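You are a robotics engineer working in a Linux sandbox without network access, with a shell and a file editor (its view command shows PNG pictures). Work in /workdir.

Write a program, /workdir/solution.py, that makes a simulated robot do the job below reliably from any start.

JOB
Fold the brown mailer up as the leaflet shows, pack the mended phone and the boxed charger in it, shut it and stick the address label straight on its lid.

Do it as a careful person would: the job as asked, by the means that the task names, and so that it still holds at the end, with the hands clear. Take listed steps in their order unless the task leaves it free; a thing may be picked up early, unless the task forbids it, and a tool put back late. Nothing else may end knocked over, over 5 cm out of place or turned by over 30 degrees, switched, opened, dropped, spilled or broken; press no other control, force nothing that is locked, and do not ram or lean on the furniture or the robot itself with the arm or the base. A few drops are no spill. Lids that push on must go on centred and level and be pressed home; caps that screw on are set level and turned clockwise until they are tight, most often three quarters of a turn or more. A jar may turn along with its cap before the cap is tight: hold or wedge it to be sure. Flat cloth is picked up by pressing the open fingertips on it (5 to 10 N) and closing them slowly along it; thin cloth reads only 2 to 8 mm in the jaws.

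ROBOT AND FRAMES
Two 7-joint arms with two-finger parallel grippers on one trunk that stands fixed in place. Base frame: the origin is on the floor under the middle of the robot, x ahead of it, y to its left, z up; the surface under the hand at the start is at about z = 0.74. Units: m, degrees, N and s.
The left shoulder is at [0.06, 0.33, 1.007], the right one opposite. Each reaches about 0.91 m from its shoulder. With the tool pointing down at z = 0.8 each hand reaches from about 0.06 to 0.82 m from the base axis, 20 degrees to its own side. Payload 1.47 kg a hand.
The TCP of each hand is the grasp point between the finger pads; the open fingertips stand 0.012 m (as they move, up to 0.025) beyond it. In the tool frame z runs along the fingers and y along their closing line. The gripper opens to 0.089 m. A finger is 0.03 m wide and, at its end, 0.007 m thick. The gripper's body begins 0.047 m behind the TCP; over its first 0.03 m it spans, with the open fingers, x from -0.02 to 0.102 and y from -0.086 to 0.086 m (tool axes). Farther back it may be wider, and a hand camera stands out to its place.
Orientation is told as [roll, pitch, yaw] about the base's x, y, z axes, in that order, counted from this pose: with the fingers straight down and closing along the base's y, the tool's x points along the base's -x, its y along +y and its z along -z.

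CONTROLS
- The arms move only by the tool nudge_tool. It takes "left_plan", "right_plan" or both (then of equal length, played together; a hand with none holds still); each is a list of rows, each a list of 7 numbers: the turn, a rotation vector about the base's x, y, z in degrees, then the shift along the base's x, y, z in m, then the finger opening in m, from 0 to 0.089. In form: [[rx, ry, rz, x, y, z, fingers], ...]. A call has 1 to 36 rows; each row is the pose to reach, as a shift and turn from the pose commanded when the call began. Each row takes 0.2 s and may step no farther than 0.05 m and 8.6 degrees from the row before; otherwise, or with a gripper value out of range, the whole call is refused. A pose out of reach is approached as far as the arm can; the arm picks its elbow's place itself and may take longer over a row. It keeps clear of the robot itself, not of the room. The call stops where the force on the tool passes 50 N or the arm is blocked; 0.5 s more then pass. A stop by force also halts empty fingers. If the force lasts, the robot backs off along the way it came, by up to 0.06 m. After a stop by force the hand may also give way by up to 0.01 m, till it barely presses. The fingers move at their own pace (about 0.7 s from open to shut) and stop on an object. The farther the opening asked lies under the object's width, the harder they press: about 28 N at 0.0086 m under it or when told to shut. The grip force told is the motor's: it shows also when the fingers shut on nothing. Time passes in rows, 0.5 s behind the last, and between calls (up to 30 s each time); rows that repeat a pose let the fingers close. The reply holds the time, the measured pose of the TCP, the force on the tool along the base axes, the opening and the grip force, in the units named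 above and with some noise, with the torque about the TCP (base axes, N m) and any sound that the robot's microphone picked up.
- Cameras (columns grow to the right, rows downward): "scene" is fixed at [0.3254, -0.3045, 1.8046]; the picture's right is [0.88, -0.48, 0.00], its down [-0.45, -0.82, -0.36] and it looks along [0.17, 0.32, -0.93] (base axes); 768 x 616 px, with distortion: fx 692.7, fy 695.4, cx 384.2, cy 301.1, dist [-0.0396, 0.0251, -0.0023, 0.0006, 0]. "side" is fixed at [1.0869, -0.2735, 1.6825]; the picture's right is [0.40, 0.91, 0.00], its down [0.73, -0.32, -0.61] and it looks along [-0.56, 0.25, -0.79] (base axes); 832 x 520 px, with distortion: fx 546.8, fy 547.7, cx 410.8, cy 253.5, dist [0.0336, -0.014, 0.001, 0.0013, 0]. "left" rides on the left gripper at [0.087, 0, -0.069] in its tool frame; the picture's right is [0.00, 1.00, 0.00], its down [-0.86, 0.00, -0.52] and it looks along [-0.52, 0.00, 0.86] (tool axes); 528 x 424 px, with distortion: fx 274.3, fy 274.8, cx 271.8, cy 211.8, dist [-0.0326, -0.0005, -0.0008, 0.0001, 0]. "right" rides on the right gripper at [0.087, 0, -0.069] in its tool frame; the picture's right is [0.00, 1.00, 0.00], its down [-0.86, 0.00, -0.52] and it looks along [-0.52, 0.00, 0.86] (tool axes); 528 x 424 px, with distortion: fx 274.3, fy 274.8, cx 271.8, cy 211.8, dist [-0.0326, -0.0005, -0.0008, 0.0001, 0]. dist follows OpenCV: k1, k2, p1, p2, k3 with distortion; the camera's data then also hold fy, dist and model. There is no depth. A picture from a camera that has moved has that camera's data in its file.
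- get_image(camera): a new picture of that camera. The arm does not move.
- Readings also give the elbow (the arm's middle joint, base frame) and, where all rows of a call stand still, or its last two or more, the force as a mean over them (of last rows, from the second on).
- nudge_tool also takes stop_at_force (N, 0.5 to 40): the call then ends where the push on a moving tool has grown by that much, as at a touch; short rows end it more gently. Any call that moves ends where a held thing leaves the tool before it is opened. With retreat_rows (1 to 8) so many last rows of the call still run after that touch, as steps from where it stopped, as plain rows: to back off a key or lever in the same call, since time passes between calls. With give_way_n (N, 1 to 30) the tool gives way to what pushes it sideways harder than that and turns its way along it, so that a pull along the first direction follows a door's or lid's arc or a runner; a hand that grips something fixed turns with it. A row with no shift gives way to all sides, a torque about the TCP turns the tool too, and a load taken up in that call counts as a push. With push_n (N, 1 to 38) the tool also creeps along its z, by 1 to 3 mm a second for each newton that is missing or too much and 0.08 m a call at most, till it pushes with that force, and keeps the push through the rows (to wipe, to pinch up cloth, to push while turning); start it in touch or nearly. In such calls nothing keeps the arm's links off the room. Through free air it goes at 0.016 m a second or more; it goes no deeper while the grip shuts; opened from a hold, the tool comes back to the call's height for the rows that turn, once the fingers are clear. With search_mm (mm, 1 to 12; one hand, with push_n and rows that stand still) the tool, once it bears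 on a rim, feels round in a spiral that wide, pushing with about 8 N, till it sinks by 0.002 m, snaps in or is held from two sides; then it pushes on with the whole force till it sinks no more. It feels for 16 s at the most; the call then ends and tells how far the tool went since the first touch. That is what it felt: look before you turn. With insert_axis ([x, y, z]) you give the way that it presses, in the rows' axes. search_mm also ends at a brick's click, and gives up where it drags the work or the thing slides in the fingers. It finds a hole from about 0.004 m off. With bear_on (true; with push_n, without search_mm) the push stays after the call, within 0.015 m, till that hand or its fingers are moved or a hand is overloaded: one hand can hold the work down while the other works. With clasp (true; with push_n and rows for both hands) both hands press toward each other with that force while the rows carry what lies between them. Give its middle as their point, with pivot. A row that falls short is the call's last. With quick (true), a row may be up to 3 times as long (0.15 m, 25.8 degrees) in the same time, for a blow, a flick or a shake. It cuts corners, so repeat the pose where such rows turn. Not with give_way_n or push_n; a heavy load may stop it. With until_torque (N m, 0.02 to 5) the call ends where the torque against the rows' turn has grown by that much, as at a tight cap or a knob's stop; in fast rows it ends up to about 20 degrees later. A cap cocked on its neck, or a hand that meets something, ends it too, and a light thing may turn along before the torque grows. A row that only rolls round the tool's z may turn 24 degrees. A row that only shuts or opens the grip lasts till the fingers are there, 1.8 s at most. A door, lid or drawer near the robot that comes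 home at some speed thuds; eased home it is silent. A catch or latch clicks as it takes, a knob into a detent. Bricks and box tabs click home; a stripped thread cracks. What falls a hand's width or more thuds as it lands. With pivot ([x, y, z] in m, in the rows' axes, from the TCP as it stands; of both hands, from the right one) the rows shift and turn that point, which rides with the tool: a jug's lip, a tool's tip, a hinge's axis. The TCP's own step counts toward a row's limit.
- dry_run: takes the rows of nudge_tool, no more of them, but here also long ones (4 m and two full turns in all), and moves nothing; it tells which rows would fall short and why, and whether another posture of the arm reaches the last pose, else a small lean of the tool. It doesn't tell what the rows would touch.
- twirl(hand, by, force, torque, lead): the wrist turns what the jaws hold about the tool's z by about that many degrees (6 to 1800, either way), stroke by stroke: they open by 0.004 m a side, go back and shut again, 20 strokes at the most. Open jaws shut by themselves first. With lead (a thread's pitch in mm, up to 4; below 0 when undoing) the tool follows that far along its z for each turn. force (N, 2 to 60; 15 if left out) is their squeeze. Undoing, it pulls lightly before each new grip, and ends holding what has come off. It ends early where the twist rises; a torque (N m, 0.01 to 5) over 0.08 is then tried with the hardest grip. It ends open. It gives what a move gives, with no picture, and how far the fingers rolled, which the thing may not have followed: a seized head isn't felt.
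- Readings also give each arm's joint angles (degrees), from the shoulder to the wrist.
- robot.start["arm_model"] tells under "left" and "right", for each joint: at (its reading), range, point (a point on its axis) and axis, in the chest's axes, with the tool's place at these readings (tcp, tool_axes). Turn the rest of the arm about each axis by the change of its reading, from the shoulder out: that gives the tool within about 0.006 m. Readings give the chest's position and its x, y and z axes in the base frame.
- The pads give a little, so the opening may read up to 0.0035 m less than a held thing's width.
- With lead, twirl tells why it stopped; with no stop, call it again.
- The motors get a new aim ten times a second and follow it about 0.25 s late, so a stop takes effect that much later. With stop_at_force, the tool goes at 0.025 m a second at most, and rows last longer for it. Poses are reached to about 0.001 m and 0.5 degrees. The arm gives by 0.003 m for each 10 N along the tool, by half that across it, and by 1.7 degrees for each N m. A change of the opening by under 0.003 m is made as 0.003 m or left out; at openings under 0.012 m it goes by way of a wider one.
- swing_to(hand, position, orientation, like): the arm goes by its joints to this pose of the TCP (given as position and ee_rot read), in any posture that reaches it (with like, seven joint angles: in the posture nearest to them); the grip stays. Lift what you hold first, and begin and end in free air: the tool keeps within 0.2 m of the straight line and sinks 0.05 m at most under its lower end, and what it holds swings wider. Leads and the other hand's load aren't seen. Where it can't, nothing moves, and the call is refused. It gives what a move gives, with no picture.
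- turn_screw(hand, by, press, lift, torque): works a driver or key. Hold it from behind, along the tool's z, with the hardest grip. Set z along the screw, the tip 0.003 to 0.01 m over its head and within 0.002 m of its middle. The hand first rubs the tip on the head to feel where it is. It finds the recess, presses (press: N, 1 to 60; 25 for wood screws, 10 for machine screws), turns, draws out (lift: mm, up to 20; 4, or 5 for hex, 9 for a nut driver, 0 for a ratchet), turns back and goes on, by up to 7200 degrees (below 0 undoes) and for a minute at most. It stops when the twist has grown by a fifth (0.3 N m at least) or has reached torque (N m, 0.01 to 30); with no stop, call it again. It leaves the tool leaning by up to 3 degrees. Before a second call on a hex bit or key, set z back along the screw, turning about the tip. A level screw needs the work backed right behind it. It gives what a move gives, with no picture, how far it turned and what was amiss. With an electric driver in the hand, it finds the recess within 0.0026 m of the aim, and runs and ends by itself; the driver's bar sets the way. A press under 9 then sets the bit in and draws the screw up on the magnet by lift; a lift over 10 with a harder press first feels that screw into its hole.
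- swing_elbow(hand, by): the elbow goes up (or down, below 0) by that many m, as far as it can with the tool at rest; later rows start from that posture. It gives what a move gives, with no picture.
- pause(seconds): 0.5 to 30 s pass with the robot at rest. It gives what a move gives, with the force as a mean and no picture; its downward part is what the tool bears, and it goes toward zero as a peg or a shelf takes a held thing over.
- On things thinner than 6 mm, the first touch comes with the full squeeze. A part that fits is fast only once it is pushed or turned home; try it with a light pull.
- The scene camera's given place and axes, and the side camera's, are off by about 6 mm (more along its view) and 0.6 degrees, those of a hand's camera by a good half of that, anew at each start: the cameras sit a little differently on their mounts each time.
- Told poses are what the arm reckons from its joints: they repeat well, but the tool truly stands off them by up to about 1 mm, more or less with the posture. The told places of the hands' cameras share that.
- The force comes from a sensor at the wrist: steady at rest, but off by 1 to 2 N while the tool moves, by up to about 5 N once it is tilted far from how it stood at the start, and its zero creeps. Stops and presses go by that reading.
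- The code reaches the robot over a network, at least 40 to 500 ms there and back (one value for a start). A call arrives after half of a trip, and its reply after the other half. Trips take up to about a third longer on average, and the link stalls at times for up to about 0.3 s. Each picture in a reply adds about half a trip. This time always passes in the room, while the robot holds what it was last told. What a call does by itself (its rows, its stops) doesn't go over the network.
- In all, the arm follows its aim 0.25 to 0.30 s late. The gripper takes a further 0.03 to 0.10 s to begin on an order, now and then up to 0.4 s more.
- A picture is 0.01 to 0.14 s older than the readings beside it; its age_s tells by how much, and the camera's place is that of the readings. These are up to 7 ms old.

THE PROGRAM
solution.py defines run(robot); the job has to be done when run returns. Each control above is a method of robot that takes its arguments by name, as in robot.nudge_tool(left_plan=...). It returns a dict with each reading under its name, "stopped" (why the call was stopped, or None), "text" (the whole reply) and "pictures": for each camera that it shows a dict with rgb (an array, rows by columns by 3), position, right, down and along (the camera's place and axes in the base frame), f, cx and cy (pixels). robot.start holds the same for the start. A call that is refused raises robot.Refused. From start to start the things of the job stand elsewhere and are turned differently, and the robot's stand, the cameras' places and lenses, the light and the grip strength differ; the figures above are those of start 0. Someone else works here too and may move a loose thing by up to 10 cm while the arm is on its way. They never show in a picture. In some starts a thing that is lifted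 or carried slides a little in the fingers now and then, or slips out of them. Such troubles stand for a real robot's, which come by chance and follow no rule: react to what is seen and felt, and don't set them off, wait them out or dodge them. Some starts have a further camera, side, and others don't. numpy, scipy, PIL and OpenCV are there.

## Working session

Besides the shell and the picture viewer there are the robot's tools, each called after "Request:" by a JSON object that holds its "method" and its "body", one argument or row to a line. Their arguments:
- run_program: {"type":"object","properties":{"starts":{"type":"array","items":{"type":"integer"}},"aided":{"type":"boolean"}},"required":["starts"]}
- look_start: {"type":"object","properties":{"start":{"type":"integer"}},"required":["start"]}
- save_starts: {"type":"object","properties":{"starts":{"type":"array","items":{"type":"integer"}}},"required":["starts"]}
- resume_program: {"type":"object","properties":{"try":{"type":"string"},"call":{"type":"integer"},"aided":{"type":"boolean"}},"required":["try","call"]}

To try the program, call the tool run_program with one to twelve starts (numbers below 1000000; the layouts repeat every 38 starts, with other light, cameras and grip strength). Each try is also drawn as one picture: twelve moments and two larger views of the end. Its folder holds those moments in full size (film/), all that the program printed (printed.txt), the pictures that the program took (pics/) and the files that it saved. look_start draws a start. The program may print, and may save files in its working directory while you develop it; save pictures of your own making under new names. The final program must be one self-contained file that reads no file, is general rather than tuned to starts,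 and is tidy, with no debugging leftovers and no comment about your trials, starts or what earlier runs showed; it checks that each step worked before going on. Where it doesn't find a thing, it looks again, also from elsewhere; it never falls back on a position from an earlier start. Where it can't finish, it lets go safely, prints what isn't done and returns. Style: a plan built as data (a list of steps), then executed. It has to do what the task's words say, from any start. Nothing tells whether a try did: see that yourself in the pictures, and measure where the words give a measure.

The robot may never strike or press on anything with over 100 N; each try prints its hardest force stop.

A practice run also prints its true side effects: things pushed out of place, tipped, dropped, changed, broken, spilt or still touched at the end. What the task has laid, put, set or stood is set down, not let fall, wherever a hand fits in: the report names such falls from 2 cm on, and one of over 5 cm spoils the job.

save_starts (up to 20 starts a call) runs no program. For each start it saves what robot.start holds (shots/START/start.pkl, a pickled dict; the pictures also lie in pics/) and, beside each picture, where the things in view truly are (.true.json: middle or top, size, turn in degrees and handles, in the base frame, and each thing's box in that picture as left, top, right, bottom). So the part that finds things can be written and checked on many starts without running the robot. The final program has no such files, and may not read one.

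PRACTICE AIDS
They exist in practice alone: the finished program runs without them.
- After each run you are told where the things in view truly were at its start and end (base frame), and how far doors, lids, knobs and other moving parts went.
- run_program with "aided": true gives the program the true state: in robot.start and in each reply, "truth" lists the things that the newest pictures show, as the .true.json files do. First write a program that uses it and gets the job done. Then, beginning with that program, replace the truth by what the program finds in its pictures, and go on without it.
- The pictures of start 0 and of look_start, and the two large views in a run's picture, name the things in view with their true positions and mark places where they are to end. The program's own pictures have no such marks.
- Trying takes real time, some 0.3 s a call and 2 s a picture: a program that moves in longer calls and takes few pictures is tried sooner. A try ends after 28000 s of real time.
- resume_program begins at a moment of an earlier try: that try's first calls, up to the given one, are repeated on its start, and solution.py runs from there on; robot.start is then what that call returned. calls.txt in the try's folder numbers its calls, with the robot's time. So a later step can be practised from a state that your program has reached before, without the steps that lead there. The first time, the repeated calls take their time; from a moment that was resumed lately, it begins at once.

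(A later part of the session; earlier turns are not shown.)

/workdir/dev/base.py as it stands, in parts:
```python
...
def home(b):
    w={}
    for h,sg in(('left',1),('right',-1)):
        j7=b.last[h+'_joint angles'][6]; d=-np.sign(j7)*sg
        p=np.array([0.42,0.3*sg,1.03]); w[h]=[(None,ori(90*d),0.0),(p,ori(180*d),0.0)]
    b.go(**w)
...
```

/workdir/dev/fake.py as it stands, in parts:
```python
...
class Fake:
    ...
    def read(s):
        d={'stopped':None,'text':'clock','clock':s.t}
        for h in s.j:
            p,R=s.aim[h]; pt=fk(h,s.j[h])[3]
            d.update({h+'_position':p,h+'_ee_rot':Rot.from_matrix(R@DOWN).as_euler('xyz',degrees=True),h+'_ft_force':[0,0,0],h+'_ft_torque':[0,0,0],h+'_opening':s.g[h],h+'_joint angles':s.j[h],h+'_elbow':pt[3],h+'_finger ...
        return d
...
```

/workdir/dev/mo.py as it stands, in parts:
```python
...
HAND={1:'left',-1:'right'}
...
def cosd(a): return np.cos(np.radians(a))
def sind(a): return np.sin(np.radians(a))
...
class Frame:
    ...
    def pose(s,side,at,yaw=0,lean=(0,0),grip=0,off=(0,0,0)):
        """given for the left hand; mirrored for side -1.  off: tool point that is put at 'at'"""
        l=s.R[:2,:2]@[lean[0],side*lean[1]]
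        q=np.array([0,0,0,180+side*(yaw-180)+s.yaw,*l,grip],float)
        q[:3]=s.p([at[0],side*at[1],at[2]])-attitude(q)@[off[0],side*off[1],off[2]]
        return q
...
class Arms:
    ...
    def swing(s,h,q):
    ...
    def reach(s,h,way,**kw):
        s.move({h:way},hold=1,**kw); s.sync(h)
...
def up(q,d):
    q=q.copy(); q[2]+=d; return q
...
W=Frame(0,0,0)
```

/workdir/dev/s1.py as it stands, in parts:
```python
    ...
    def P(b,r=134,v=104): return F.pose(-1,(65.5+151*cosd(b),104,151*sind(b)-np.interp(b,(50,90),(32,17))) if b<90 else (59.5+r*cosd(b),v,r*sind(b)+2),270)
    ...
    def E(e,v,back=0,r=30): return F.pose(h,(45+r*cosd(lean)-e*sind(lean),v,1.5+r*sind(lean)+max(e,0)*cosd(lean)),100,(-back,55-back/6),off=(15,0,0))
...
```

```bash
cd /workdir; cat dev/mo.py
```

```text
import numpy as np, cv2, time, re
from collections import namedtuple
from scipy.spatial.transform import Rotation as Rot
TABLE=740.0
X,Y,Z=np.eye(3)
DOWN=np.diag([-1.,1.,-1.])
HAND={1:'left',-1:'right'}
def rot(axis,deg): return Rot.from_rotvec(np.asarray(axis,float)*np.radians(deg)).as_matrix()
def cosd(a): return np.cos(np.radians(a))
def sind(a): return np.sin(np.radians(a))
def tip_reach(g): return np.interp(g,[0,4,15,30,50,70,89],[24.1,24.5,25.2,24.8,22.9,18.7,12.3])
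# pose vector: tip x,y,z (mm), yaw, lean toward x, lean toward y (deg), opening (mm)
def attitude(q): return rot([-q[5],q[4],0],1)@rot(Z,q[3])@DOWN
def tcp(q):
    R=attitude(q); return q[:3]-R[:,2]*tip_reach(q[6]),R
def angle(A,B): return np.degrees(Rot.from_matrix(A@B.T).magnitude())
def pose_like(q,tip,R):
    q=q.copy(); q[:3]=tip; u=-R[:,2]
    q[4:6]=u[:2]/max(np.hypot(*u[:2]),1e-9)*np.degrees(np.arccos(np.clip(u[2],-1,1)))
    M=rot([-q[5],q[4],0],-1)@R@DOWN; q[3]+=(np.degrees(np.arctan2(M[1,0],M[0,0]))-q[3]+180)%360-180
    return q
def turned(q,about,axis,deg):
    M=rot(axis,deg); return pose_like(q,about+M@(q[:3]-about),M@attitude(q))
class Frame:
    def __init__(s,x,y,yaw): s.o=np.array([x,y,TABLE]); s.yaw=yaw; s.R=rot(Z,yaw)
    def p(s,u): return s.o+np.asarray(u,float)@s.R.T
    def inv(s,p): return (np.asarray(p)-s.o)@s.R
    def pose(s,side,at,yaw=0,lean=(0,0),grip=0,off=(0,0,0)):
        """given for the left hand; mirrored for side -1.  off: tool point that is put at 'at'"""
        l=s.R[:2,:2]@[lean[0],side*lean[1]]
        q=np.array([0,0,0,180+side*(yaw-180)+s.yaw,*l,grip],float)
        q[:3]=s.p([at[0],side*at[1],at[2]])-attitude(q)@[off[0],side*off[1],off[2]]
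        return q
HULL=np.array([(0,0,24),(0,60,-38),(0,-60,-38),(110,0,-70),(110,0,-104),(-62,0,-84),(38,52,-51),(-38,52,-51),(38,-52,-51),(-38,-52,-51)],float)
class Arms:
    def __init__(s,robot):
        s.r=robot; s.now=robot.start; s.q={}; s.aim={}; s.F=Frame(0,0,0)
        for h in HAND:
            s.q[h]=np.zeros(7)
            s.q[h][6]=min(89,1000*s.now[HAND[h]+'_opening'])
            s.q[h][6]*=s.q[h][6]>4; s.q[h][3]=180; s.sync(h)
    def measured(s,h): return 1000*np.array(s.now[HAND[h]+'_position']),Rot.from_euler('xyz',s.now[HAND[h]+'_ee_rot'],degrees=True).as_matrix()@DOWN
    def opening(s,h): return 1000*s.now[HAND[h]+'_opening']
    def force(s,h): return np.array(s.now[HAND[h]+'_ft_force'])
    def tip(s,h):
        p,R=s.measured(h); return p+R[:,2]*tip_reach(s.opening(h))
    def sync(s,h):
        p,R=s.aim[h]=s.measured(h); s.q[h]=pose_like(s.q[h],p+R[:,2]*tip_reach(s.q[h][6]),R)
    def move(s,ways,step=40,turn=7.5,hold=0,carry=False,**kw):
        n=max(map(len,ways.values())); cur={h:s.q[h] for h in ways}; rows=[]
        for i in range(n):
            to={h:np.array(w[min(i,len(w)-1)],float) for h,w in ways.items()}
            need=max(max(np.linalg.norm(tcp(to[h])[0]-tcp(cur[h])[0])/step,np.linalg.norm(to[h][3:6]-cur[h][3:6])/turn) for h in ways)
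            k=max(1,int(np.ceil(need-1e-6)))
            rows+=[{h:cur[h]+(to[h]-cur[h])*j/k for h in ways} for j in range(1,k+1)]; cur=to
        rows+=[rows[-1]]*hold
        while rows:
            n=next((i for i,r in enumerate(rows[:36]) if any(angle(attitude(r[h]),s.aim[h][1])>170 for h in ways)),36)
            part,rows=rows[:n],rows[n:]; plans={}
            for h in ways:
                p0,R0=s.aim[h]
                plans[HAND[h]+'_plan']=[[*np.degrees(Rot.from_matrix(tcp(r[h])[1]@R0.T).as_rotvec()).tolist(),*((tcp(r[h])[0]-p0)/1000).tolist(),float(np.clip(r[h][6],0,89))/1000] for r in part]
            s.now=s.r.nudge_tool(**plans,**kw); why=s.now['stopped'] or ''
            for h in ways: s.q[h]=part[-1][h]; s.aim[h]=tcp(s.q[h])
            notes=[l for l in s.now['text'].split('\n') if not l.startswith(('clock','left_','right_','chest','left joints','right joints','stopped in row','stops so far','hardest'))]
            if notes: print('  note:',str(notes)[:300])
            if s.now['left_elbow'][1]>.42: print('  ELBOW',s.now['left_elbow'])
            short=any('short' in l for l in notes)
            if why or short or 'push_n' in kw:
                for h in ways: s.sync(h)
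            if 'left the tool' in why and not carry:
                rest=part[int(re.search(r'row (\d+)',why).group(1))-1:]+rows
                return s.move({h:[r[h] for r in rest] for h in ways},step,turn,**kw)
            if why or short:
                if why and 'as was asked' not in why: print('  stopped:',why[:200])
                if 'blocked' in why or 'limit' in why: raise RuntimeError(why)
                return False
        return True
    def chain(s,h,joints):
        m=s.r.start['arm_model'][HAND[h]]; R=np.eye(3); t=np.array(s.r.start['chest position'],float); axes=[]; points=[]
        for axis,point,at,j in zip(np.array(m['axis']),np.array(m['point']),m['at'],joints):
            axes.append(R@axis); points.append(R@point+t)
            M=rot(axis/np.linalg.norm(axis),j-at); t=t+R@(point-M@point); R=R@M
        return R@m['tcp']+t,R@np.array(m['tool_axes']).T,np.array(axes),np.array(points)
    def posture(s,h,q):
        p,R=tcp(q); free=[0,1,3,4,5,6]; found=[]
        for j5 in (0,90,-90):
            j=np.array([20,10,0,130,j5,50,0.])
            for _ in range(60):
                at,M,axes,points=s.chain(h,j); e=np.r_[p/1000-at,.2*Rot.from_matrix(R@M.T).as_rotvec()]
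                if np.abs(e).max()<1e-3: break
                J=np.vstack([np.cross(axes,at-points).T,.2*axes.T])[:,free]
                d=J.T@np.linalg.solve(J@J.T+1e-4*np.eye(6),e)
                j[free]+=np.degrees(d)*min(1,.4/np.abs(d).max())
                j[[4,6]]=(j[[4,6]]+180)%360-180; j[[3,5]]=np.clip(j[[3,5]],(20,2),178)
            found.append((round(np.abs(e).max(),2),abs(j[4]),j.tolist()))
        return min(found)[2]
    def swing(s,h,q):
        q=np.append(q[:6],s.q[h][6]); p,R=tcp(q); j0=np.array(s.now[HAND[h]+'_joint angles']); t0=s.now['clock']
        like=s.posture(h,q)
        s.now=s.r.swing_to(hand=HAND[h],position=(p/1000).tolist(),orientation=Rot.from_matrix(R@DOWN).as_euler('xyz',degrees=True).tolist(),like=like)
        s.q[h]=q; s.aim[h]=p,R
        j1=np.array(s.now[HAND[h]+'_joint angles']); P=[];E=[]
        for t in np.linspace(0,1,12):
            at,M,_,pt=s.chain(h,j0+(j1-j0)*t); P.append(s.F.inv(1000*at+HULL@M.T)); E.append(pt[3,1]*h)
        P=np.concatenate(P); low=P[P[:,2]<225]
        print('  swing',HAND[h][0],'%.1fs'%(s.now['clock']-t0),np.round(j1).astype(int),'off%.0f'%np.abs(j1-like).max(),'err%.1f'%np.linalg.norm(s.measured(h)[0]-p),'zmin%.0f'%P[:,2].min(),'lidzone',int(((low[:,0]>40)&(np.abs(low[:,1])<140)).sum()),'elb%.2f'%max(E),s.now['stopped'] or '')
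    def shifted(s,h,d=(0,0,0),grip=None):
        q=s.q[h].copy(); q[:3]+=d
        if grip is not None: q[6]=grip
        return q
    def reach(s,h,way,**kw):
        s.move({h:way},hold=1,**kw); s.sync(h)
    def press(s,h,q,force=20):
        hover=q.copy(); hover[2]+=4
        s.reach(h,[hover]); s.move({h:[s.shifted(h)]},hold=6,push_n=force,bear_on=True,insert_axis=[0,0,-1])
    def lift(s,h,by=30):
        s.move({h:[s.shifted(h,(0,0,by))]},step=15,hold=1); s.sync(h)
    def look(s,cam):
        s.img=s.r.get_image(camera=cam); return s.img['pictures'][cam]
    def adopt(s,h,yaw):
        s.q[h][3]=180+h*(yaw-180); s.sync(h)
    def rep(s,tag=''):
        print(tag,*['| %s %.0f %.0f %.0f F%.1f %.1f %.1f o%.1f'%(HAND[h][0],*s.F.inv(s.tip(h)),*s.force(h),s.opening(h)) for h in HAND])
    def joints(s): print('   J',*[np.round(s.now[HAND[h]+'_joint angles']).astype(int) for h in HAND])
def lowest(q):
    c=np.array([[x,sy*(q[6]/2+y),0] for x in(-15,15) for sy in(-1,1) for y in(0,6.5)])
    return (c@attitude(q).T)[:,2].min()
def on(q,z):
    q=q.copy(); q[2]=TABLE+z-lowest(q); return q
def up(q,d):
    q=q.copy(); q[2]+=d; return q
def at_z(q,z):
    q=q.copy(); q[2]=TABLE+z; return q
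def things(r): return {t['name']:t for t in r.get('truth',[])}
SH={'front wall':'F','back wall':'B','lid':'lid','tuck flap':'tuck','left front ear':'lfe','right front ear':'rfe','left back ear':'lbe','right back ear':'rbe','left outer wall':'lo','left wall top':'lt','left inner wall':'li','right outer wall':'ro','right wall top':'rt','right inner wall':'ri','left lid wing':'lw','right lid wing':'rw'}
def true_frame(T):
    m=T['brown mailer']; yaw=m['yaw']+90
    pts=[(T['brown mailer '+k]['pivot'][:2],v) for k,v in (('left outer wall',(0,.0933)),('right outer wall',(0,-.0933)),('front wall',(-.0515,0)),('back wall',(.0515,0))) if 'brown mailer '+k in T]+[(m['centre'][:2],(0,0))]
    A=np.array([p for p,_ in pts]); B=np.array([v for _,v in pts])
    if np.ptp(B,axis=0).max()>0.15:
        a=A-A.mean(0); c=B-B.mean(0); yaw=np.degrees(np.arctan2((c[:,0]*a[:,1]-c[:,1]*a[:,0]).sum(),(a*c).sum()))
    o=1000*(A.mean(0)-rot(Z,yaw)[:2,:2]@B.mean(0))
    return Frame(o[0],o[1],yaw)
def state(a,tag='',cams=('side',),frame=True):
    T={}
    for c in cams:
        a.look(c); T.update(things(a.img))
    m=T.get('brown mailer',{})
    if frame and m: a.F=true_frame(T)
    a.A={v:T['brown mailer '+k]['now'] for k,v in SH.items() if 'brown mailer '+k in T}; a.T=T
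    if tag: print('##',tag,m.get('centre'),m.get('yaw'),m.get('tilt'),' '.join('%s=%.0f'%kv for kv in a.A.items() if abs(kv[1])>1.5))
    return a.F
W=Frame(0,0,0)
```

```bash
cd /workdir; cat dev/s1.py dev/s2.py dev/x.py dev/fake.py
```

```text
SV=42
def park(a):
    for h in HAND: a.swing(h,W.pose(h,(430,210,230),180))
def drag(a,goal,v=125):
    for i in range(4):
        F=state(a,'drag')
        if abs(F.o[0]-goal.o[0])<3 and abs(F.yaw-goal.yaw)<1: break
        P=lambda F,h:F.pose(h,(20,v,3),180,grip=0)
        a.move({h:[up(P(F,h),100*(i==0)+20),up(P(F,h),4)] for h in HAND},hold=1)
        a.move({h:[a.shifted(h)] for h in HAND},hold=4,push_n=6)
        n=int(max(np.hypot(*(F.o-goal.o)[:2]),abs(F.yaw-goal.yaw)*2.2)/6)+1
        def Q(t,h):
            q=P(Frame(*(F.o+(goal.o-F.o)*t)[:2],F.yaw+(goal.yaw-F.yaw)*t),h); q[2]=a.q[h][2]; return q
        a.move({h:[Q(t,h) for t in np.linspace(0,1.1,n+1)[1:]] for h in HAND},hold=1,push_n=6)
        a.move({h:[a.shifted(h,(0,0,25))] for h in HAND},hold=1)
        for h in HAND: a.sync(h)
def arc(c,r,angles,sign=1,n=0):
    """points at r from the crease c=(u,z); angle 0 along sign*u; n outward of the panel"""
    return [(c[0]+sign*(r*cosd(t)+n*sind(t)),c[1]+r*sind(t)-n*cosd(t)) for t in angles]
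def scoop(F,h,u,v,z,yaw=175,side=0): return F.pose(h,(u,v,z),yaw,(-45,side),off=(15,0,0))
def raise_base(a):
    F=a.F
    hold=on(F.pose(-1,(92,50,3),180,(10,0),50),3)
    S=lambda u,z:scoop(a.F,1,u,SV,z)
    a.move({h:[at_z(a.q[h],110)] for h in HAND}); a.swing(1,S(-70,110))
    a.move({-1:[up(hold,100),up(hold,20)],1:[S(-110,60),S(-125,30)]})
    a.press(-1,hold,20); a.rep('hold'); state(a,'held')
    a.reach(1,[S(-125,-17)]); a.move({1:[S(-99,-17)]},hold=1)
    a.move({1:[S(*p) for p in arc((51.5,1.5),148,np.arange(0,96,5),-1,1.5)]},step=15,hold=1); a.rep('raised'); a.joints()
    a.move({1:[S(*p) for p in arc((51.5,1.5),148,np.arange(90,29,-6),-1,1.5)]+[S(-125,70)]},step=20); state(a,'up',frame=False)
def lay_base(a):
    a.lift(-1,30)
    P=lambda u,z:a.F.pose(-1,(u,50,z),180)
    a.move({-1:[P(92,150)]+[P(*p) for p in arc((51.5,1.5),85,np.arange(60,4,-5),-1,-8)],1:[a.q[1],scoop(a.F,1,-125,SV,30)]},step=20,hold=1); a.lift(-1,40); state(a,'laid')
def bend_back(a):
    F=a.F
    hold=on(F.pose(1,(-30,-20,3),-85,(-55,0)),3)
    a.move({-1:[at_z(a.q[-1],150),F.pose(-1,(40,170,190),180)],1:[at_z(a.q[1],110),scoop(F,1,-70,SV,115)]})
    a.swing(-1,F.pose(-1,(150,104,200),270)); a.swing(1,F.pose(1,(-50,20,130),-85,(-55,0)))
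    a.move({1:[up(hold,40)]}); a.press(1,hold,22); a.rep('hold'); F=state(a,'held'); a.joints()
    def P(b,r=134,v=104): return F.pose(-1,(65.5+151*cosd(b),104,151*sind(b)-np.interp(b,(50,90),(32,17))) if b<90 else (59.5+r*cosd(b),v,r*sind(b)+2),270)
    a.reach(-1,[F.pose(-1,(200,104,150),270),F.pose(-1,(200,104,55),270)])
    a.move({-1:[P(b) for b in np.arange(37,130,4)]+[P(128,100,60),P(130,54,25)]},step=15,hold=1)
    B=lambda u,z:F.pose(-1,(u,25,z),270)
    a.move({-1:[B(25,43),B(15,30)]},step=12,hold=1)
    a.move({-1:[B(10,30)]},step=1,hold=6,push_n=28); a.rep('pressed'); state(a,'bent',frame=False); a.lid_up=1
    a.move({-1:[B(18,38),B(35,50),B(70,55),B(150,55),F.pose(-1,(150,104,130),270),F.pose(-1,(140,200,200),270),F.pose(-1,(0,210,200),270)]},step=20,hold=1); state(a,'free',frame=False)
def base_hold(a,h,u=16,v=50):
    F=a.F
    a.swing(h,F.pose(h,(-10,200,200),5)); F=state(a,'hold?')
    hold=on(F.pose(h,(u,v,3),5,(0,0),44),3)
    a.move({h:[F.pose(h,(-12,v,120),5,grip=44),F.pose(h,(-8,v,75),5,grip=44),up(hold,20)]}); a.press(h,hold,20); a.rep('hold'); state(a,'held')
def base_free(a,h):
    F=a.F; a.lift(h,25); a.move({h:[F.pose(h,(-10,40,75),5,grip=44),F.pose(h,(-15,50,120),5,grip=44),F.pose(h,(-15,200,180),5)]})
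def fold_front(a):
    F=a.F
    S=lambda u,z:scoop(a.F,1,u,SV,z)
    a.lift(1,25); a.move({1:[F.pose(1,(-70,20,130),-85,(-55,0))]}); a.swing(1,S(-75,115)); a.move({1:[S(-125,40)]})
    base_hold(a,-1)
    a.reach(1,[S(-125,-17)]); a.move({1:[S(-97,-17),S(-97,10)]},step=12)
    A=lambda angles:[S(*p) for p in arc((-51.5,1.5),50,angles,-1,2)]
    a.move({1:A(np.arange(25,134,6))},step=12,hold=1); a.rep('130')
    a.move({1:[a.shifted(1,(6,0,-5))]},step=1,hold=4,push_n=24,insert_axis=[0,0,-1]); a.rep('pressed'); state(a,'bent',frame=False)
    a.move({1:A([125,110,95,80,65])+[S(-110,70),S(-85,105),S(-50,125)]}); state(a,'free')
def slide(a,h,goal):
    for i in range(4):
        F=a.F; d=goal.o-F.o
        if abs(d[0])<2.5 and abs(d[1])<15 and abs(F.yaw-goal.yaw)<1: break
        if i==0: a.sync(h); a.move({h:[a.shifted(h)]},hold=5,push_n=9); F=state(a,'eased'); d=goal.o-F.o
        q=turned(a.q[h],F.o,Z,1.2*(goal.yaw-F.yaw)); q[:2]+=1.1*d[:2]
        a.move({h:[q]},step=4,turn=1,hold=2,push_n=9); state(a,'slid')
    a.move({h:[a.shifted(h)]},hold=6,push_n=14,bear_on=True,insert_axis=[0,0,-1]); state(a,'held')
def back_ear(a,h,lean=84):
    F=a.F
    def E(e,v,back=0,r=30): return F.pose(h,(45+r*cosd(lean)-e*sind(lean),v,1.5+r*sind(lean)+max(e,0)*cosd(lean)),100,(-back,55-back/6),off=(15,0,0))
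    a.swing(h,up(E(40,165),110)); a.reach(h,[up(E(30,160),20),E(-38,155),E(-38,114)])
    way=[(0,116),(18,114),(30,104),(36,90,5),(34,76,12),(26,64,20),(11,57,20)]
    a.move({h:[E(*p) for p in way]},step=10,hold=2); a.rep('ear'); state(a,'ear',frame=False); a.joints()
    a.move({h:[E(*p) for p in way[5:2:-1]+[(36,115),(40,150)]]+[up(E(60,165),110)]},step=15,hold=1); state(a,'free',frame=False)
def front_ear(a,h):
    F=a.F
    P=lambda u,v,z=24,g=45:F.pose(h,(u-g/2,v,z),270,(0,15),g)
    a.swing(h,P(-30,170,170)); a.reach(h,[P(-92,127,90),P(-92,127)])
    way=[(-45,125),(-27,112),(-25,98),(-25,78),(-30,70)]
    a.move({h:[P(*p) for p in way]},step=10,hold=1); a.rep('ear'); state(a,'ear',frame=False)
    a.move({h:[P(-36,70,g=25),P(-42,70,g=12)]},hold=3); a.rep('pinch'); state(a,'pinch',frame=False)
    a.move({h:[P(-36,70,g=25)]+[P(*p) for p in way[::-1][:4]]+[P(-27,120),P(-27,120,90),P(-20,180,170)]},step=12); state(a,'free',frame=False)
def square(a,h):
    F=a.F
    P=lambda z,g,v=93:F.pose(h,(0,v,z),270,grip=g)
    a.swing(h,F.pose(h,(-20,200,170),270))
    a.reach(h,[F.pose(h,(-10,100,110),270,grip=89),P(72,89)]); a.rep('over'); state(a,'over')
    a.move({h:[P(57,89)]},step=5,hold=1); a.rep('touch'); state(a,'touch',frame=False)
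    a.move({h:[P(56,74),P(54,60),P(52,50),P(51,44,91)]},step=2,hold=2); a.rep('closed'); state(a,'closed',frame=False)
    a.move({h:[a.shifted(h)]},hold=6,push_n=16,bear_on=True,insert_axis=[0,0,-1]); a.rep('bear'); state(a,'square')
def raise_flap(a,h):
    F=a.F
    S=lambda u,v,z:scoop(F,h,u,v,z,170,-14)
    a.swing(h,S(-30,130,125))
    a.reach(h,[S(-60,140,80),S(-66,146,30),S(-66,146,-17)])
    A=lambda angles:[S(-36,v,z-14) for v,z in arc((93.3,1.5),53,angles,1,6)]
    a.move({h:[S(-38,146,-17)]+A(np.arange(5,81,5))},step=10,hold=1); a.rep('flap'); state(a,'flap',frame=False); a.joints()
    a.move({h:A([70,55,40,25])+[S(-75,146,20),S(-70,140,80),S(-45,130,135)]},step=20); state(a,'free',frame=False)
def roll(a,h):
    F=a.F; U=2
    def R(P,O):
        P,O=np.array(P,float),np.array(O,float); d=P-O
        return F.pose(h,(U,*(P+O)/2),180,(0,np.degrees(np.arctan2(d[1],-d[0]))),np.hypot(*d))
    top=lambda f,r=30:(93.3-r*sind(f),62.5+r*cosd(f))
    a.swing(h,F.pose(h,(U,215,150),180,(0,45)))
    a.move({h:[F.pose(h,(U,235,110),180,(0,55),45),R((215,70),(237,31)),R((188,66),(210,27))]})
    a.move({h:[R((v-22,z+39),(v,z)) for v,z in ((150,34),(120,45),(96,45))]},step=10,hold=1); a.rep('in'); state(a,'in',frame=False)
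    for way in ([R(top(60),(95,45)),R(top(90),(95,45))],[R(top(105),(95,41)),R(top(120),(95,39))],[R(top(135,31),(95,38)),R(top(148,29),(95,38))]):
        a.move({h:way},step=5,turn=5,hold=1); a.rep('roll'); state(a,'roll',frame=False)
    a.joints()
    P=lambda z,g=0:F.pose(h,(U,90,z),180,(0,0),g)
    for g in (16,12.5):
        a.move({h:[P(37,g)]},hold=3); a.rep('pinch'); state(a,'pinched',frame=False)
def run(robot):
    a=Arms(robot); edge=EDGE
    park(a); drag(a,Frame(edge+80,0,0))
    raise_base(a); lay_base(a); bend_back(a); fold_front(a); slide(a,-1,Frame(edge+28,-20,0))
    back_ear(a,1); front_ear(a,1); base_free(a,-1); base_hold(a,1,0,36); slide(a,1,Frame(edge+28,0,0))
    back_ear(a,-1); front_ear(a,-1); base_free(a,1)
    square(a,1); raise_flap(a,-1); roll(a,-1)
EDGE=280
"""offline kinematic check of solution.py: usage fake.py [edge y]..."""
import sys,io,contextlib,traceback; sys.path.insert(0,'/workdir/dev')
from kin import *
G={'__name__':'sol'}; exec(open('/workdir/solution.py').read(),G)
DOWN=G['DOWN']
def where():
    st=[f for f in traceback.extract_stack() if f.filename=='<string>' and f.name not in('move','reach','press','lift','swing','run','<module>')]
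    return '/'.join('%s:%d'%(f.name,f.lineno) for f in st[-2:])
class Fake:
    class Refused(Exception): pass
    def __init__(s):
        s.start=start(5); s.j={h:np.array(s.start[h+'_joint angles'],float) for h in('left','right')}; s.g={h:0.0887 for h in s.j}; s.t=0
        s.aim={h:fk(h,s.j[h])[:2] for h in s.j}; s.seen=set(); s.start.update(s.read())
    def warn(s,k,msg):
        w=where()
        if (w,k) not in s.seen: s.seen.add((w,k)); print(w,k,msg,file=sys.stderr)
    def read(s):
        d={'stopped':None,'text':'clock','clock':s.t}
        for h in s.j:
            p,R=s.aim[h]; pt=fk(h,s.j[h])[3]
            d.update({h+'_position':p,h+'_ee_rot':Rot.from_matrix(R@DOWN).as_euler('xyz',degrees=True),h+'_ft_force':[0,0,0],h+'_ft_torque':[0,0,0],h+'_opening':s.g[h],h+'_joint angles':s.j[h],h+'_elbow':pt[3],h+'_finger_force':0})
        return d
    def check(s,h,e):
        j=s.j[h]; el=fk(h,j)[3][3]
        if e>.002: s.warn('reach','%s %.3f %s'%(h,e,j.round()))
        if j[3]>171: s.warn('J4','%s %s'%(h,j.round()))
        if abs(j[6])>168: s.warn('J7','%s %s'%(h,j.round()))
        if h=='left' and el[1]>.42: s.warn('elbow','%s %.2f'%(j.round(),el[1]))
    def nudge_tool(s,left_plan=None,right_plan=None,**kw):
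        for h,plan in (('left',left_plan),('right',right_plan)):
            if not plan: continue
            p0,R0=s.aim[h]; last=(p0,R0)
            for r in plan:
                p=p0+r[3:6]; R=Rot.from_rotvec(np.radians(r[:3])).as_matrix()@R0
                if np.linalg.norm(p-last[0])>.05 or G['angle'](R,last[1])>8.6: s.warn('STEP','')
                s.j[h],e=ik(h,p,R,s.j[h],20); s.check(h,e); last=p,R; s.g[h]=r[6]
            s.aim[h]=last
        s.t+=.2*len(left_plan or right_plan)+.8
        return s.read()
    def swing_to(s,hand,position,orientation,like):
        h=hand; R=Rot.from_euler('xyz',orientation,degrees=True).as_matrix()@DOWN; j0=s.j[h]
        j1,e=ik(h,np.array(position),R,like); other='left' if h=='right' else 'right'
        O=1000*s.aim[other][0]+G['HULL']@s.aim[other][1].T
        for t in np.linspace(0,1,25):
            s.j[h]=j0+(j1-j0)*t; s.check(h,e); p,M=fk(h,s.j[h])[:2]; Wp=1000*p+G['HULL']@M.T; u,v,z=s.a.F.inv(Wp).T
            if ((z<75)&(u>-115)).any(): s.warn('swing low','%s %.0f'%(h,z.min()))
            if ((z<90)&(abs(v)>120)&(u>45)).any(): s.warn('swing obstacle',h)
            if getattr(s.a,'lid_up',0) and ((z<225)&(u>40)&(abs(v)<145)&(u<160)).any(): s.warn('swing lid',h)
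            if np.linalg.norm(Wp[:,None]-O,axis=2).min()<50: s.warn('swing other',h)
        s.aim[h]=np.array(position),R; s.t+=1+np.abs(j1-j0).max()/55
        return s.read()
    def pause(s,seconds): s.t+=seconds; return s.read()
args=[float(x) for x in sys.argv[1:]] or [280,25,280,-25,480,0]
for edge,y in zip(args[::2],args[1::2]):
    print('== edge',edge,y,file=sys.stderr); f=Fake()
    def state(a,*k,**kw):
        f.a=a; a.A={}; return a.F
    def drag(a,goal,*k,_d=G.get('drag0',G['drag'])):
        _d(a,goal,*k) if 0 else None
        a.F=G['Frame'](goal.o[0],y,0); a.move({h:[a.F.pose(h,(20,k[0] if k else 125,z),180) for z in (100,3,25)] for h in (1,-1)})
    def slide(a,h,goal):
        d=goal.o[0]-a.F.o[0]; a.F=G['Frame'](goal.o[0],y,0); a.move({h:[a.shifted(h,(d,0,0))]})
    G['slide']=slide; G['state']=state; G['drag']=drag; G['EDGE']=edge
    A=G.setdefault('Arms0',G['Arms'])
    def Arms(r,A=A):
        f.a=A(r); f.a.F=G['Frame'](edge+150,y,0); return f.a
    G['Arms']=Arms
    with contextlib.redirect_stdout(io.StringIO()): G['run'](f)
    print('time %.0f'%f.t,file=sys.stderr)
```

View /workdir/dev/leaf.png

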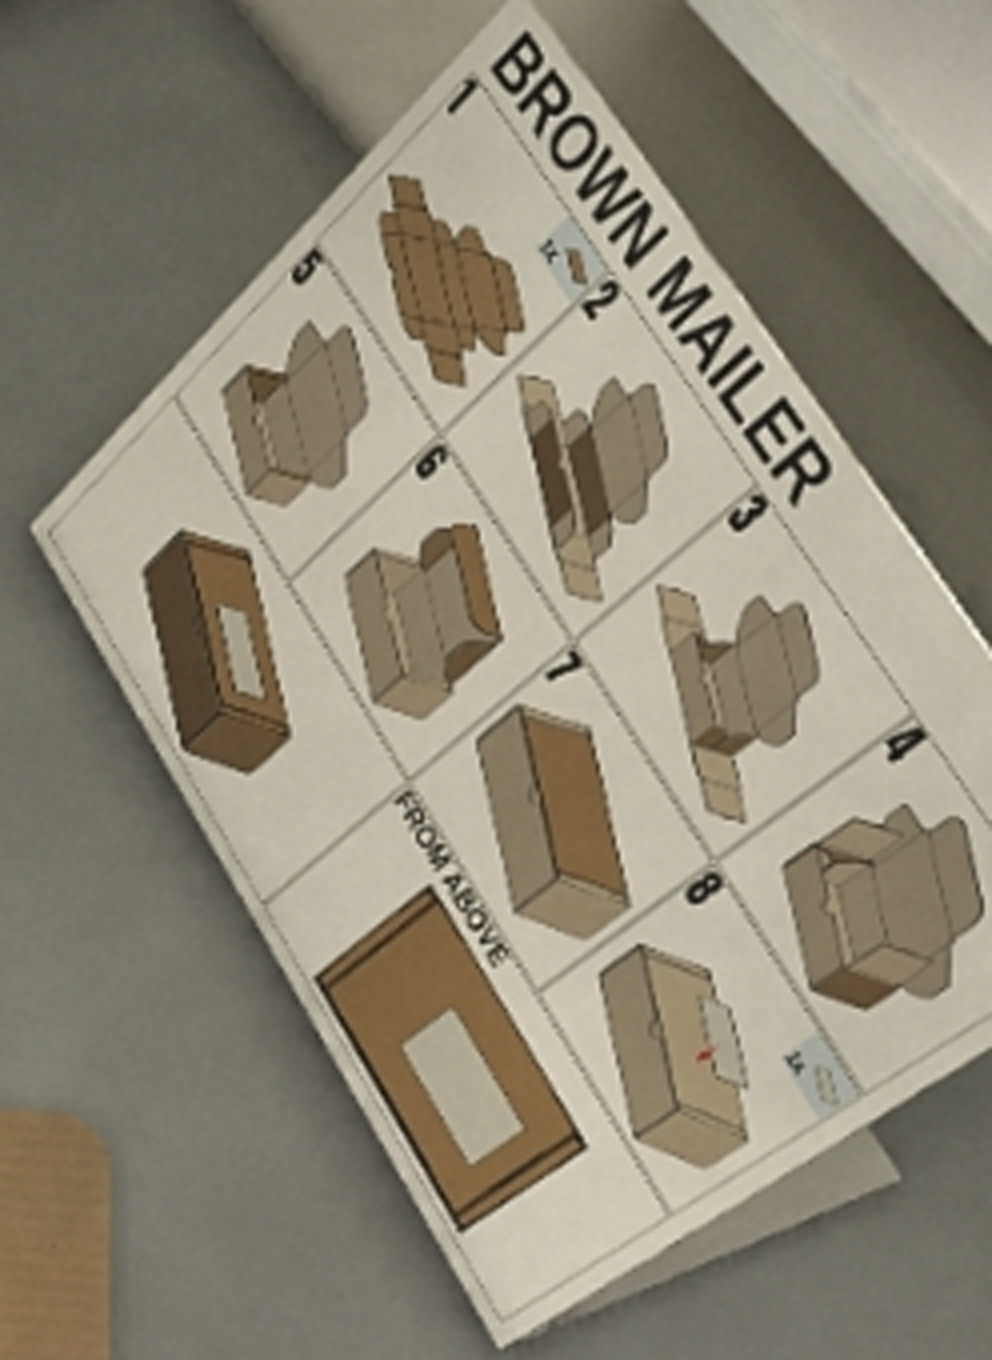

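View /workdir/start0/pics/000_scene.png

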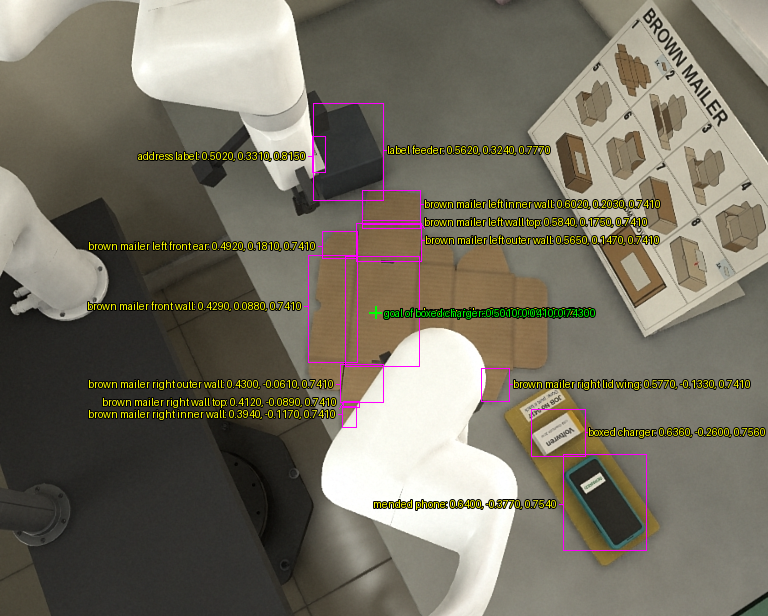

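```bash
cd /workdir; cat dev/mo.py dev/s1.py dev/s2.py dev/x.py > solution.py; time python3 dev/fake.py; cat dev/kin.py dev/lib.py dev/lay.py dev/mont.py
```

```text
import sys; sys.path.insert(0,'/workdir/dev')
from lib import *
from scipy.spatial.transform import Rotation as Rot
AM=start(5)['arm_model']
def fk(h,q):
    m=AM[h]; R=np.eye(3); t=np.zeros(3); ax=[];pt=[]
    for i in range(7):
        a=np.array(m['axis'][i]); a/=np.linalg.norm(a); p=np.array(m['point'][i])
        ax.append(R@a); pt.append(R@p+t)
        Ri=Rot.from_rotvec(a*np.radians(q[i]-m['at'][i])).as_matrix(); t=R@(p-Ri@p)+t; R=R@Ri
    o=np.array([0,0,1.007])
    return R@np.array(m['tcp'])+t+o,R@np.array(m['tool_axes']).T,np.array(ax),np.array(pt)+o
RANGE=np.array(AM['left']['range'])
def ik(h,p,R,q,it=60):
    q=np.array(q,float)
    for _ in range(it):
        pp,RR,ax,pt=fk(h,q); e=np.r_[p-pp,0.2*Rot.from_matrix(R@RR.T).as_rotvec()]
        if np.abs(e).max()<2e-4: break
        J=np.vstack([np.cross(ax,pp-pt).T,0.2*ax.T])
        w=np.clip((RANGE[:,1]-q)*(q-RANGE[:,0])/1500,0.02,1); Jw=J*w
        d=w*(Jw.T@np.linalg.solve(Jw@Jw.T+1e-4*np.eye(6),e)); d*=min(1,0.3/np.abs(d).max())
        q=np.clip(q+np.degrees(d),RANGE[:,0],RANGE[:,1])
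    return q,np.linalg.norm(e)
def best(h,p,R,n=6):
    sg=1 if h=='left' else -1; out=[]
    az=np.degrees(np.arctan2(p[1]-0.33*sg,p[0]-0.06))*(-sg)
    for j7 in(0,-120,120):
        q,e=ik(h,p,R,[az,20,0,70,0,50,j7]); out.append((round(e,3),np.abs(q[[2,4,6]]).max(),q))
    out.sort(key=lambda x:x[:2]); return out[0][2],out[0][0]
import json,glob,pickle,numpy as np,cv2
def truth(s):
    T={}
    for f in glob.glob(f'/workdir/shots/{s}/pics/*.true.json'):
        for t in json.load(open(f))['things']: T[t['name']]=t
    return T
def start(s): return pickle.load(open(f'/workdir/shots/{s}/start.pkl','rb'))
def loadpic(p):
    d=json.load(open(p.replace('.png','.json')))
    d={k:(np.array(v) if isinstance(v,list) else v) for k,v in d.items()}
    d['rgb']=cv2.imread(p)[:,:,::-1].copy(); return d
def project(pic,P):
    P=np.asarray(P,float); d=P-np.asarray(pic['position'])
    z=d@np.asarray(pic['along']); x=d@np.asarray(pic['right'])/z; y=d@np.asarray(pic['down'])/z
    k1,k2,p1,p2,k3=pic.get('dist',[0]*5); r2=x*x+y*y; g=1+k1*r2+k2*r2*r2+k3*r2**3
    xd=x*g+2*p1*x*y+p2*(r2+2*x*x); yd=y*g+p1*(r2+2*y*y)+2*p2*x*y
    return np.stack([pic['f']*xd+pic['cx'],pic.get('fy',pic['f'])*yd+pic['cy']],-1)
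def ortho(pic,c,yaw,z,ur,vr,res):
    # image: up = +u (mailer x), left = +v
    u=np.arange(ur[1],ur[0],-res); v=np.arange(vr[1],vr[0],-res)
    U,V=np.meshgrid(u,v,indexing='ij'); cs,sn=np.cos(yaw),np.sin(yaw)
    P=np.stack([c[0]+U*cs-V*sn,c[1]+U*sn+V*cs,np.full_like(U,z)],-1)
    px=project(pic,P).astype(np.float32)
    return cv2.remap(pic['rgb'],px[...,0],px[...,1],cv2.INTER_CUBIC)
import sys; sys.path.insert(0,'dev')
from lib import *
E=json.load(open('dev/edges.json')); E={int(k):0.28+0.05*round((v-0.28)/0.05) for k,v in E.items()}
for s in (9,18,20,28,30): E[s]=0.28
def rect(c,size,yaw):
    a=np.radians(yaw); R=np.array([[np.cos(a),-np.sin(a)],[np.sin(a),np.cos(a)]])
    return np.array(c[:2])+np.array([[1,1],[1,-1],[-1,-1],[-1,1]])*np.array(size[:2])/2@R.T
half=np.array([[-112.5,0],[-112.5,113],[-100,135],[-54,135],[-54,93],[-51.5,93],[-51.5,161],[-46,161],[-46,221],[46,221],[46,161],[51.5,161],[51.5,93],[54,93],[54,135],[100,135],[112,113],[112,84],[150,125],[180,136],[212,136],[212,77],[267,77],[267,0]])/1000
OUT=np.vstack([half,half[::-1]*[1,-1]])
def blank(x,y,yaw):
    a=np.radians(yaw); R=np.array([[np.cos(a),-np.sin(a)],[np.sin(a),np.cos(a)]]); return OUT@R.T+[x,y]
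if __name__=='__main__':
  ims=[]
  for s in range(38):
    T=truth(s); m=T['brown mailer']; im=np.full((260,400,3),255,np.uint8)
    px=lambda P:np.stack([200-P[:,1]/0.003,260-(P[:,0]-0.15)/0.003],1).astype(np.int32)
    cv2.polylines(im,[px(blank(*m['centre'][:2],m['yaw']+90))],True,(0,80,160),1)
    ys=[]
    for n,col in(('label feeder',(0,0,0)),('yellow job board',(0,180,200)),('address label',(0,0,255)),('mended phone',(160,160,0)),('boxed charger',(0,120,255))):
        if n in T:
            P=rect(T[n]['centre'],T[n]['size'],T[n]['yaw']); cv2.polylines(im,[px(P)],True,col,1)
            if n in('label feeder','yellow job board','address label'): ys.append((n[:6],np.round([P[:,0].min()-E[s],P[:,0].max()-E[s],P[:,1].min(),P[:,1].max()],2).tolist()))
    cv2.polylines(im,[px(np.array([[E[s],-1],[E[s],1]]))],False,(100,100,100),1)
    cv2.putText(im,str(s),(4,20),0,0.6,(255,0,0),2); cv2.rectangle(im,(0,0),(399,259),(200,200,200))
    print(s,round(E[s],2),m['centre'][1],ys)
    ims.append(im)
  ims+=[ims[0]*0]*2
  cv2.imwrite('dev/m.png',np.vstack([np.hstack(ims[i*5:i*5+5]) for i in range(8)]))
import sys,cv2,glob,numpy as np
sys.path.insert(0,'/workdir/dev')
from lib import *
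# usage: mont.py run idx... ; crops around the box
run=glob.glob('/workdir/runs/%s_*'%sys.argv[1])[0]; fs=sorted(glob.glob(run+'/pics/*.png')); ims=[]
for i in sys.argv[2:]:
    f=fs[int(i)]; p=loadpic(f); im=p['rgb'][:,:,::-1]
    if 'side' in f or 'scene' in f:
        c=project(p,[0.5,0,0.8]).astype(int); x,y=max(0,c[0]-150),max(0,c[1]-120); im=im[y:y+240,x:x+300]
    im=cv2.resize(im,(600,480),interpolation=cv2.INTER_CUBIC); cv2.putText(im,f.split('/')[-1],(5,20),0,0.6,(0,255,255),2); ims.append(im)
n=3 if len(ims)>4 or len(ims)==3 else 2
ims+=[ims[0]*0]*(-len(ims)%n)
cv2.imwrite('/workdir/dev/m.png',np.vstack([np.hstack(ims[i:i+n]) for i in range(0,len(ims),n)]))== edge 280 25
back_ear:230 swing other left
back_ear:230 swing lid left
back_ear:230 swing low left 73
back_ear:232 J7 left [  -1.    2.   15.  166.  108.   49. -168.]
back_ear:232 reach left 0.009 [   4.   -0.   17.  167.  121.   46. -175.]
back_ear:233 J7 left [  93.    8.  -71.  167.  125.   55. -175.]
front_ear:237 swing low left 66
front_ear:237 elbow [ 50. -25. -43. 166.  33.  77.  22.] 0.42
front_ear:237 J4 left [ 24. -61.   4. 173.  19.  63. 108.]
front_ear:237 reach left 0.002 [ -2. -77.  75. 181.  90.  78.  84.]
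front_ear:239 J4 left [ -6. -78.  76. 180.  91.  80.  81.]
back_ear:233 J4 right [  29.  -35.  -32.  171.   51.   51. -116.]
time 245
== edge 280 -25
back_ear:230 swing other left
back_ear:230 swing lid left
back_ear:230 swing low left 71
back_ear:232 J7 left [  13.    4.   14.  162.  120.   46. -169.]
back_ear:233 J7 left [  83.    9.  -50.  162.  136.   50. -175.]
back_ear:233 J4 left [  29.  -35.  -32.  171.   51.   51. -116.]
front_ear:237 J4 left [  29.  -35.  -32.  171.   51.   51. -116.]
front_ear:237 elbow [ 29. -37. -28. 171.  46.  52. -87.] 0.42
front_ear:239 J4 left [ 59. -22.   1. 178.  36.  13. 116.]
front_ear:241 elbow [ 42. -38.  -2. 168.  15.  41. 119.] 0.42
base_hold:204 elbow [ 36. -50.  -6. 164.  10.  57. 117.] 0.45
back_ear:232 reach right 0.009 [   4.   -0.   17.  167.  121.   46. -175.]
front_ear:237 swing low right 75
front_ear:237 reach right 0.002 [ -2. -77.  75. 181.  90.  78.  84.]
raise_flap:253 J4 right [ 73. -35.   2. 171. -51.  64. 103.]
raise_flap:254 J4 right [ 80. -30.   2. 173. -55.  61. 110.]
raise_flap:257 J4 right [ 76.  -3.   5. 171. -71.  50. 137.]
roll:264 J4 right [ 81. -36.   3. 171. -50.  66. 103.]
time 247
== edge 480 0
bend_back:196 reach right 0.010 [ 18.  58.   0.  34.  -0.  87. 109.]
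back_ear:230 swing other left
back_ear:230 swing lid left
back_ear:230 swing low left 72
time 246

real	0m2.606s
user	0m2.742s
sys	0m0.064s
```

```bash
cd /workdir; python3 - <<'E'
s=open('dev/s1.py').read()
s=s.replace('''def park(a):
    for h in HAND: a.swing(h,W.pose(h,(430,210,230),180))
''','''def home(a,h): a.swing(h,W.pose(h,(430,230,230),180))
def park(a):
    for h in HAND: home(a,h)
''')
s=s.replace('''1.5+r*sind(lean)+max(e,0)*cosd(lean)),100,(-back,55-back/6),off=(15,0,0))
    a.swing(h,up(E(40,165),110));''','''1.5+r*sind(lean)+max(e,0)*cosd(lean)),100+back,(-back,55-back/6),off=(15,0,0))
    home(a,h); a.swing(h,up(E(0,190),130));''')
s=s.replace("+[up(E(60,165),110)]","+[up(E(20,175),60),up(E(0,190),130)]")
s=s.replace('''    a.swing(h,P(-30,170,170)); a.reach(h,[P(-92,127,90),P(-92,127)])''','''    home(a,h); a.swing(h,F.pose(h,(10,200,170),270)); a.reach(h,[F.pose(h,(-60,150,110),270,grip=45),P(-80,127,70),P(-80,127)])''')
s=s.replace("P=lambda u,v,z=24,g=45:F.pose(h,(u-g/2,v,z),270,(0,15),g)","P=lambda u,v,z=24,g=45:F.pose(h,(u-g/2,v,z),270,(0,0),g)")
s=s.replace("P(-27,120,90),P(-20,180,170)]","P(-27,120,90),F.pose(h,(10,200,170),270)]")
open('dev/s1.py','w').write(s)
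E
cat dev/mo.py dev/s1.py dev/s2.py dev/x.py > solution.py; python3 dev/fake.py 280 0 430 0; tail -30 runs/039_start5/printed.txt; ls -la --time-style=full-iso runs/043_*/ | head
```

```text
   J [  20   22  -18  137   79   64 -146] [-15  29  53 124 -36  42 155]
ear | l -30 66 22 F1.8 0.4 -0.5 o0.0 | r -51 -51 26 F-1.1 -2.4 10.5 o2.8
## ear [0.503, 0.002, 0.741] -94.0 0 F=90 B=83 lfe=162 lbe=-36
## free [0.503, 0.002, 0.741] -94.0 0 F=90 B=83 lfe=84 lbe=-36
ear | l -30 66 21 F1.3 0.3 -0.1 o0.0 | r -51 -51 26 F-0.8 -2.2 10.5 o2.8
## ear [0.503, 0.002, 0.741] -94.0 0 F=90 B=83 lfe=161 lbe=-36
## free [0.503, 0.002, 0.741] -94.0 0 F=90 B=83 lfe=88 lbe=-36
ear | l 33 66 21 F-0.6 1.3 -1.2 o0.0 | r -51 -51 26 F-0.2 -2.2 10.2 o3.2
## ear [0.504, 0.002, 0.742] -94.0 0 F=90 B=80 lid=-12 lfe=88 lbe=152
## free [0.503, 0.002, 0.741] -94.0 0 F=90 B=80 lfe=69 lbe=79
ear | l 33 66 21 F-0.8 0.6 -0.8 o0.0 | r -51 -50 26 F-0.2 -1.8 10.0 o3.2
## ear [0.503, 0.002, 0.742] -94.0 1 F=90 B=76 lid=-12 lfe=88 lbe=152
## free [0.503, 0.002, 0.741] -94.0 0 F=90 B=79 lfe=69 lbe=83
## clear [0.504, 0.003, 0.741] -93.0 0 F=71 lid=-12 lfe=69 lbe=83
pinched | l -50 52 26 F0.1 0.7 4.2 o3.2 | r -95 -190 195 F-0.2 -0.1 0.0 o0.0
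## front pinched [0.507, 0.003, 0.741] -93.0 0 F=89 B=79 lid=-13 lfe=69 lbe=83
   J [ 16  20  18 126 -11  34 130] [   1   19    6  143   85   52 -147]
ear | l -52 51 12 F-0.6 1.5 8.9 o3.2 | r -31 -66 22 F0.8 -1.4 -0.3 o0.0
## ear [0.507, 0.004, 0.741] -93.0 0 F=89 B=79 lfe=69 rfe=158 lbe=83 rbe=-35
## free [0.507, 0.004, 0.741] -93.0 0 F=89 B=79 lfe=69 rfe=82 lbe=83 rbe=-35
ear | l -52 51 9 F-0.4 0.8 8.5 o3.2 | r -31 -66 21 F1.3 -1.2 -0.5 o0.0
## ear [0.506, 0.004, 0.741] -93.0 0 F=89 B=79 lfe=69 rfe=158 lbe=83 rbe=-35
## free [0.506, 0.004, 0.741] -93.0 0 F=89 B=79 lfe=69 rfe=86 lbe=83 rbe=-35
ear | l -51 51 8 F0.7 0.0 7.3 o3.2 | r 32 -65 21 F-1.3 0.1 -1.1 o0.0
## ear [0.507, 0.004, 0.742] -92.0 0 F=89 B=79 lfe=70 rfe=86 lbe=83 rbe=153 rw=2
## free [0.507, 0.004, 0.741] -93.0 0 F=89 B=79 lfe=70 rfe=75 lbe=83 rbe=79
ear | l -52 51 8 F0.4 0.1 7.2 o2.8 | r 32 -65 22 F-0.6 -0.3 0.4 o0.0
## ear [0.507, 0.004, 0.741] -93.0 0 F=89 B=70 lfe=70 rfe=78 lbe=83 rbe=148
## free [0.507, 0.004, 0.741] -93.0 0 F=89 lfe=70 rfe=76 lbe=83 rbe=82
## end [0.506, 0.004, 0.741] -93.0 0 F=89 B=70 lfe=70 rfe=76 lbe=83 rbe=82
total 1372
drwxr-xr-x  4 agent agent    4096 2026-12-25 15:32:38.701873377 +0000 .
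drwxr-xr-x 43 agent agent    4096 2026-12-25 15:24:45.629850761 +0000 ..
-rw-r--r--  1 agent agent    1251 1970-01-01 00:00:00.000000000 +0000 calls.txt
drwxr-xr-x  2 agent agent    4096 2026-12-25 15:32:38.689873376 +0000 film
-rw-r--r--  1 agent agent 1360644 1970-01-01 00:00:00.000000000 +0000 film.png
drwxr-xr-x  2 agent agent    4096 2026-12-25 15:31:21.355274363 +0000 pics
-rw-r--r--  1 agent agent    3023 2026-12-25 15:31:39.829870562 +0000 printed.txt
-rw-r--r--  1 agent agent   14327 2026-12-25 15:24:45.633149352 +0000 solution.py== edge 280.0 0.0
back_ear:231/home:156 swing other left
back_ear:231/home:156 swing lid left
front_ear:238 J4 left [ 41. -28.  17. 172.  14.  36. 135.]
front_ear:240 J4 left [ 39. -20.  18. 172.  13.  29. 134.]
time 257
== edge 430.0 0.0
back_ear:231/home:156 swing other left
back_ear:231/home:156 swing lid left
time 257
```

```bash
cd /workdir; python3 - <<'E'
s=open('dev/s1.py').read()
s=s.replace("[S(-110,70),S(-85,105),S(-50,125)]}); state","[S(-110,70),S(-95,95),F.pose(1,(-70,110,130),175,(-20,0)),F.pose(1,(-20,200,180),180)]}); state")
open('dev/s1.py','w').write(s)
E
echo "EDGE=430" > dev/x.py
cat dev/mo.py dev/s1.py dev/s2.py dev/x.py > solution.py; python3 dev/fake.py 280 0 430 0
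```

```text
== edge 280.0 0.0
fold_front:219 elbow [ 74. -33. -16. 165. -48.  43.  90.] 0.45
back_ear:231/home:156 elbow [ 72. -42. -41. 148. -28.  69.  50.] 0.50
front_ear:238 J4 left [ 41. -28.  17. 172.  14.  36. 135.]
front_ear:240 J4 left [ 39. -20.  18. 172.  13.  29. 134.]
time 257
== edge 430.0 0.0
time 256
```

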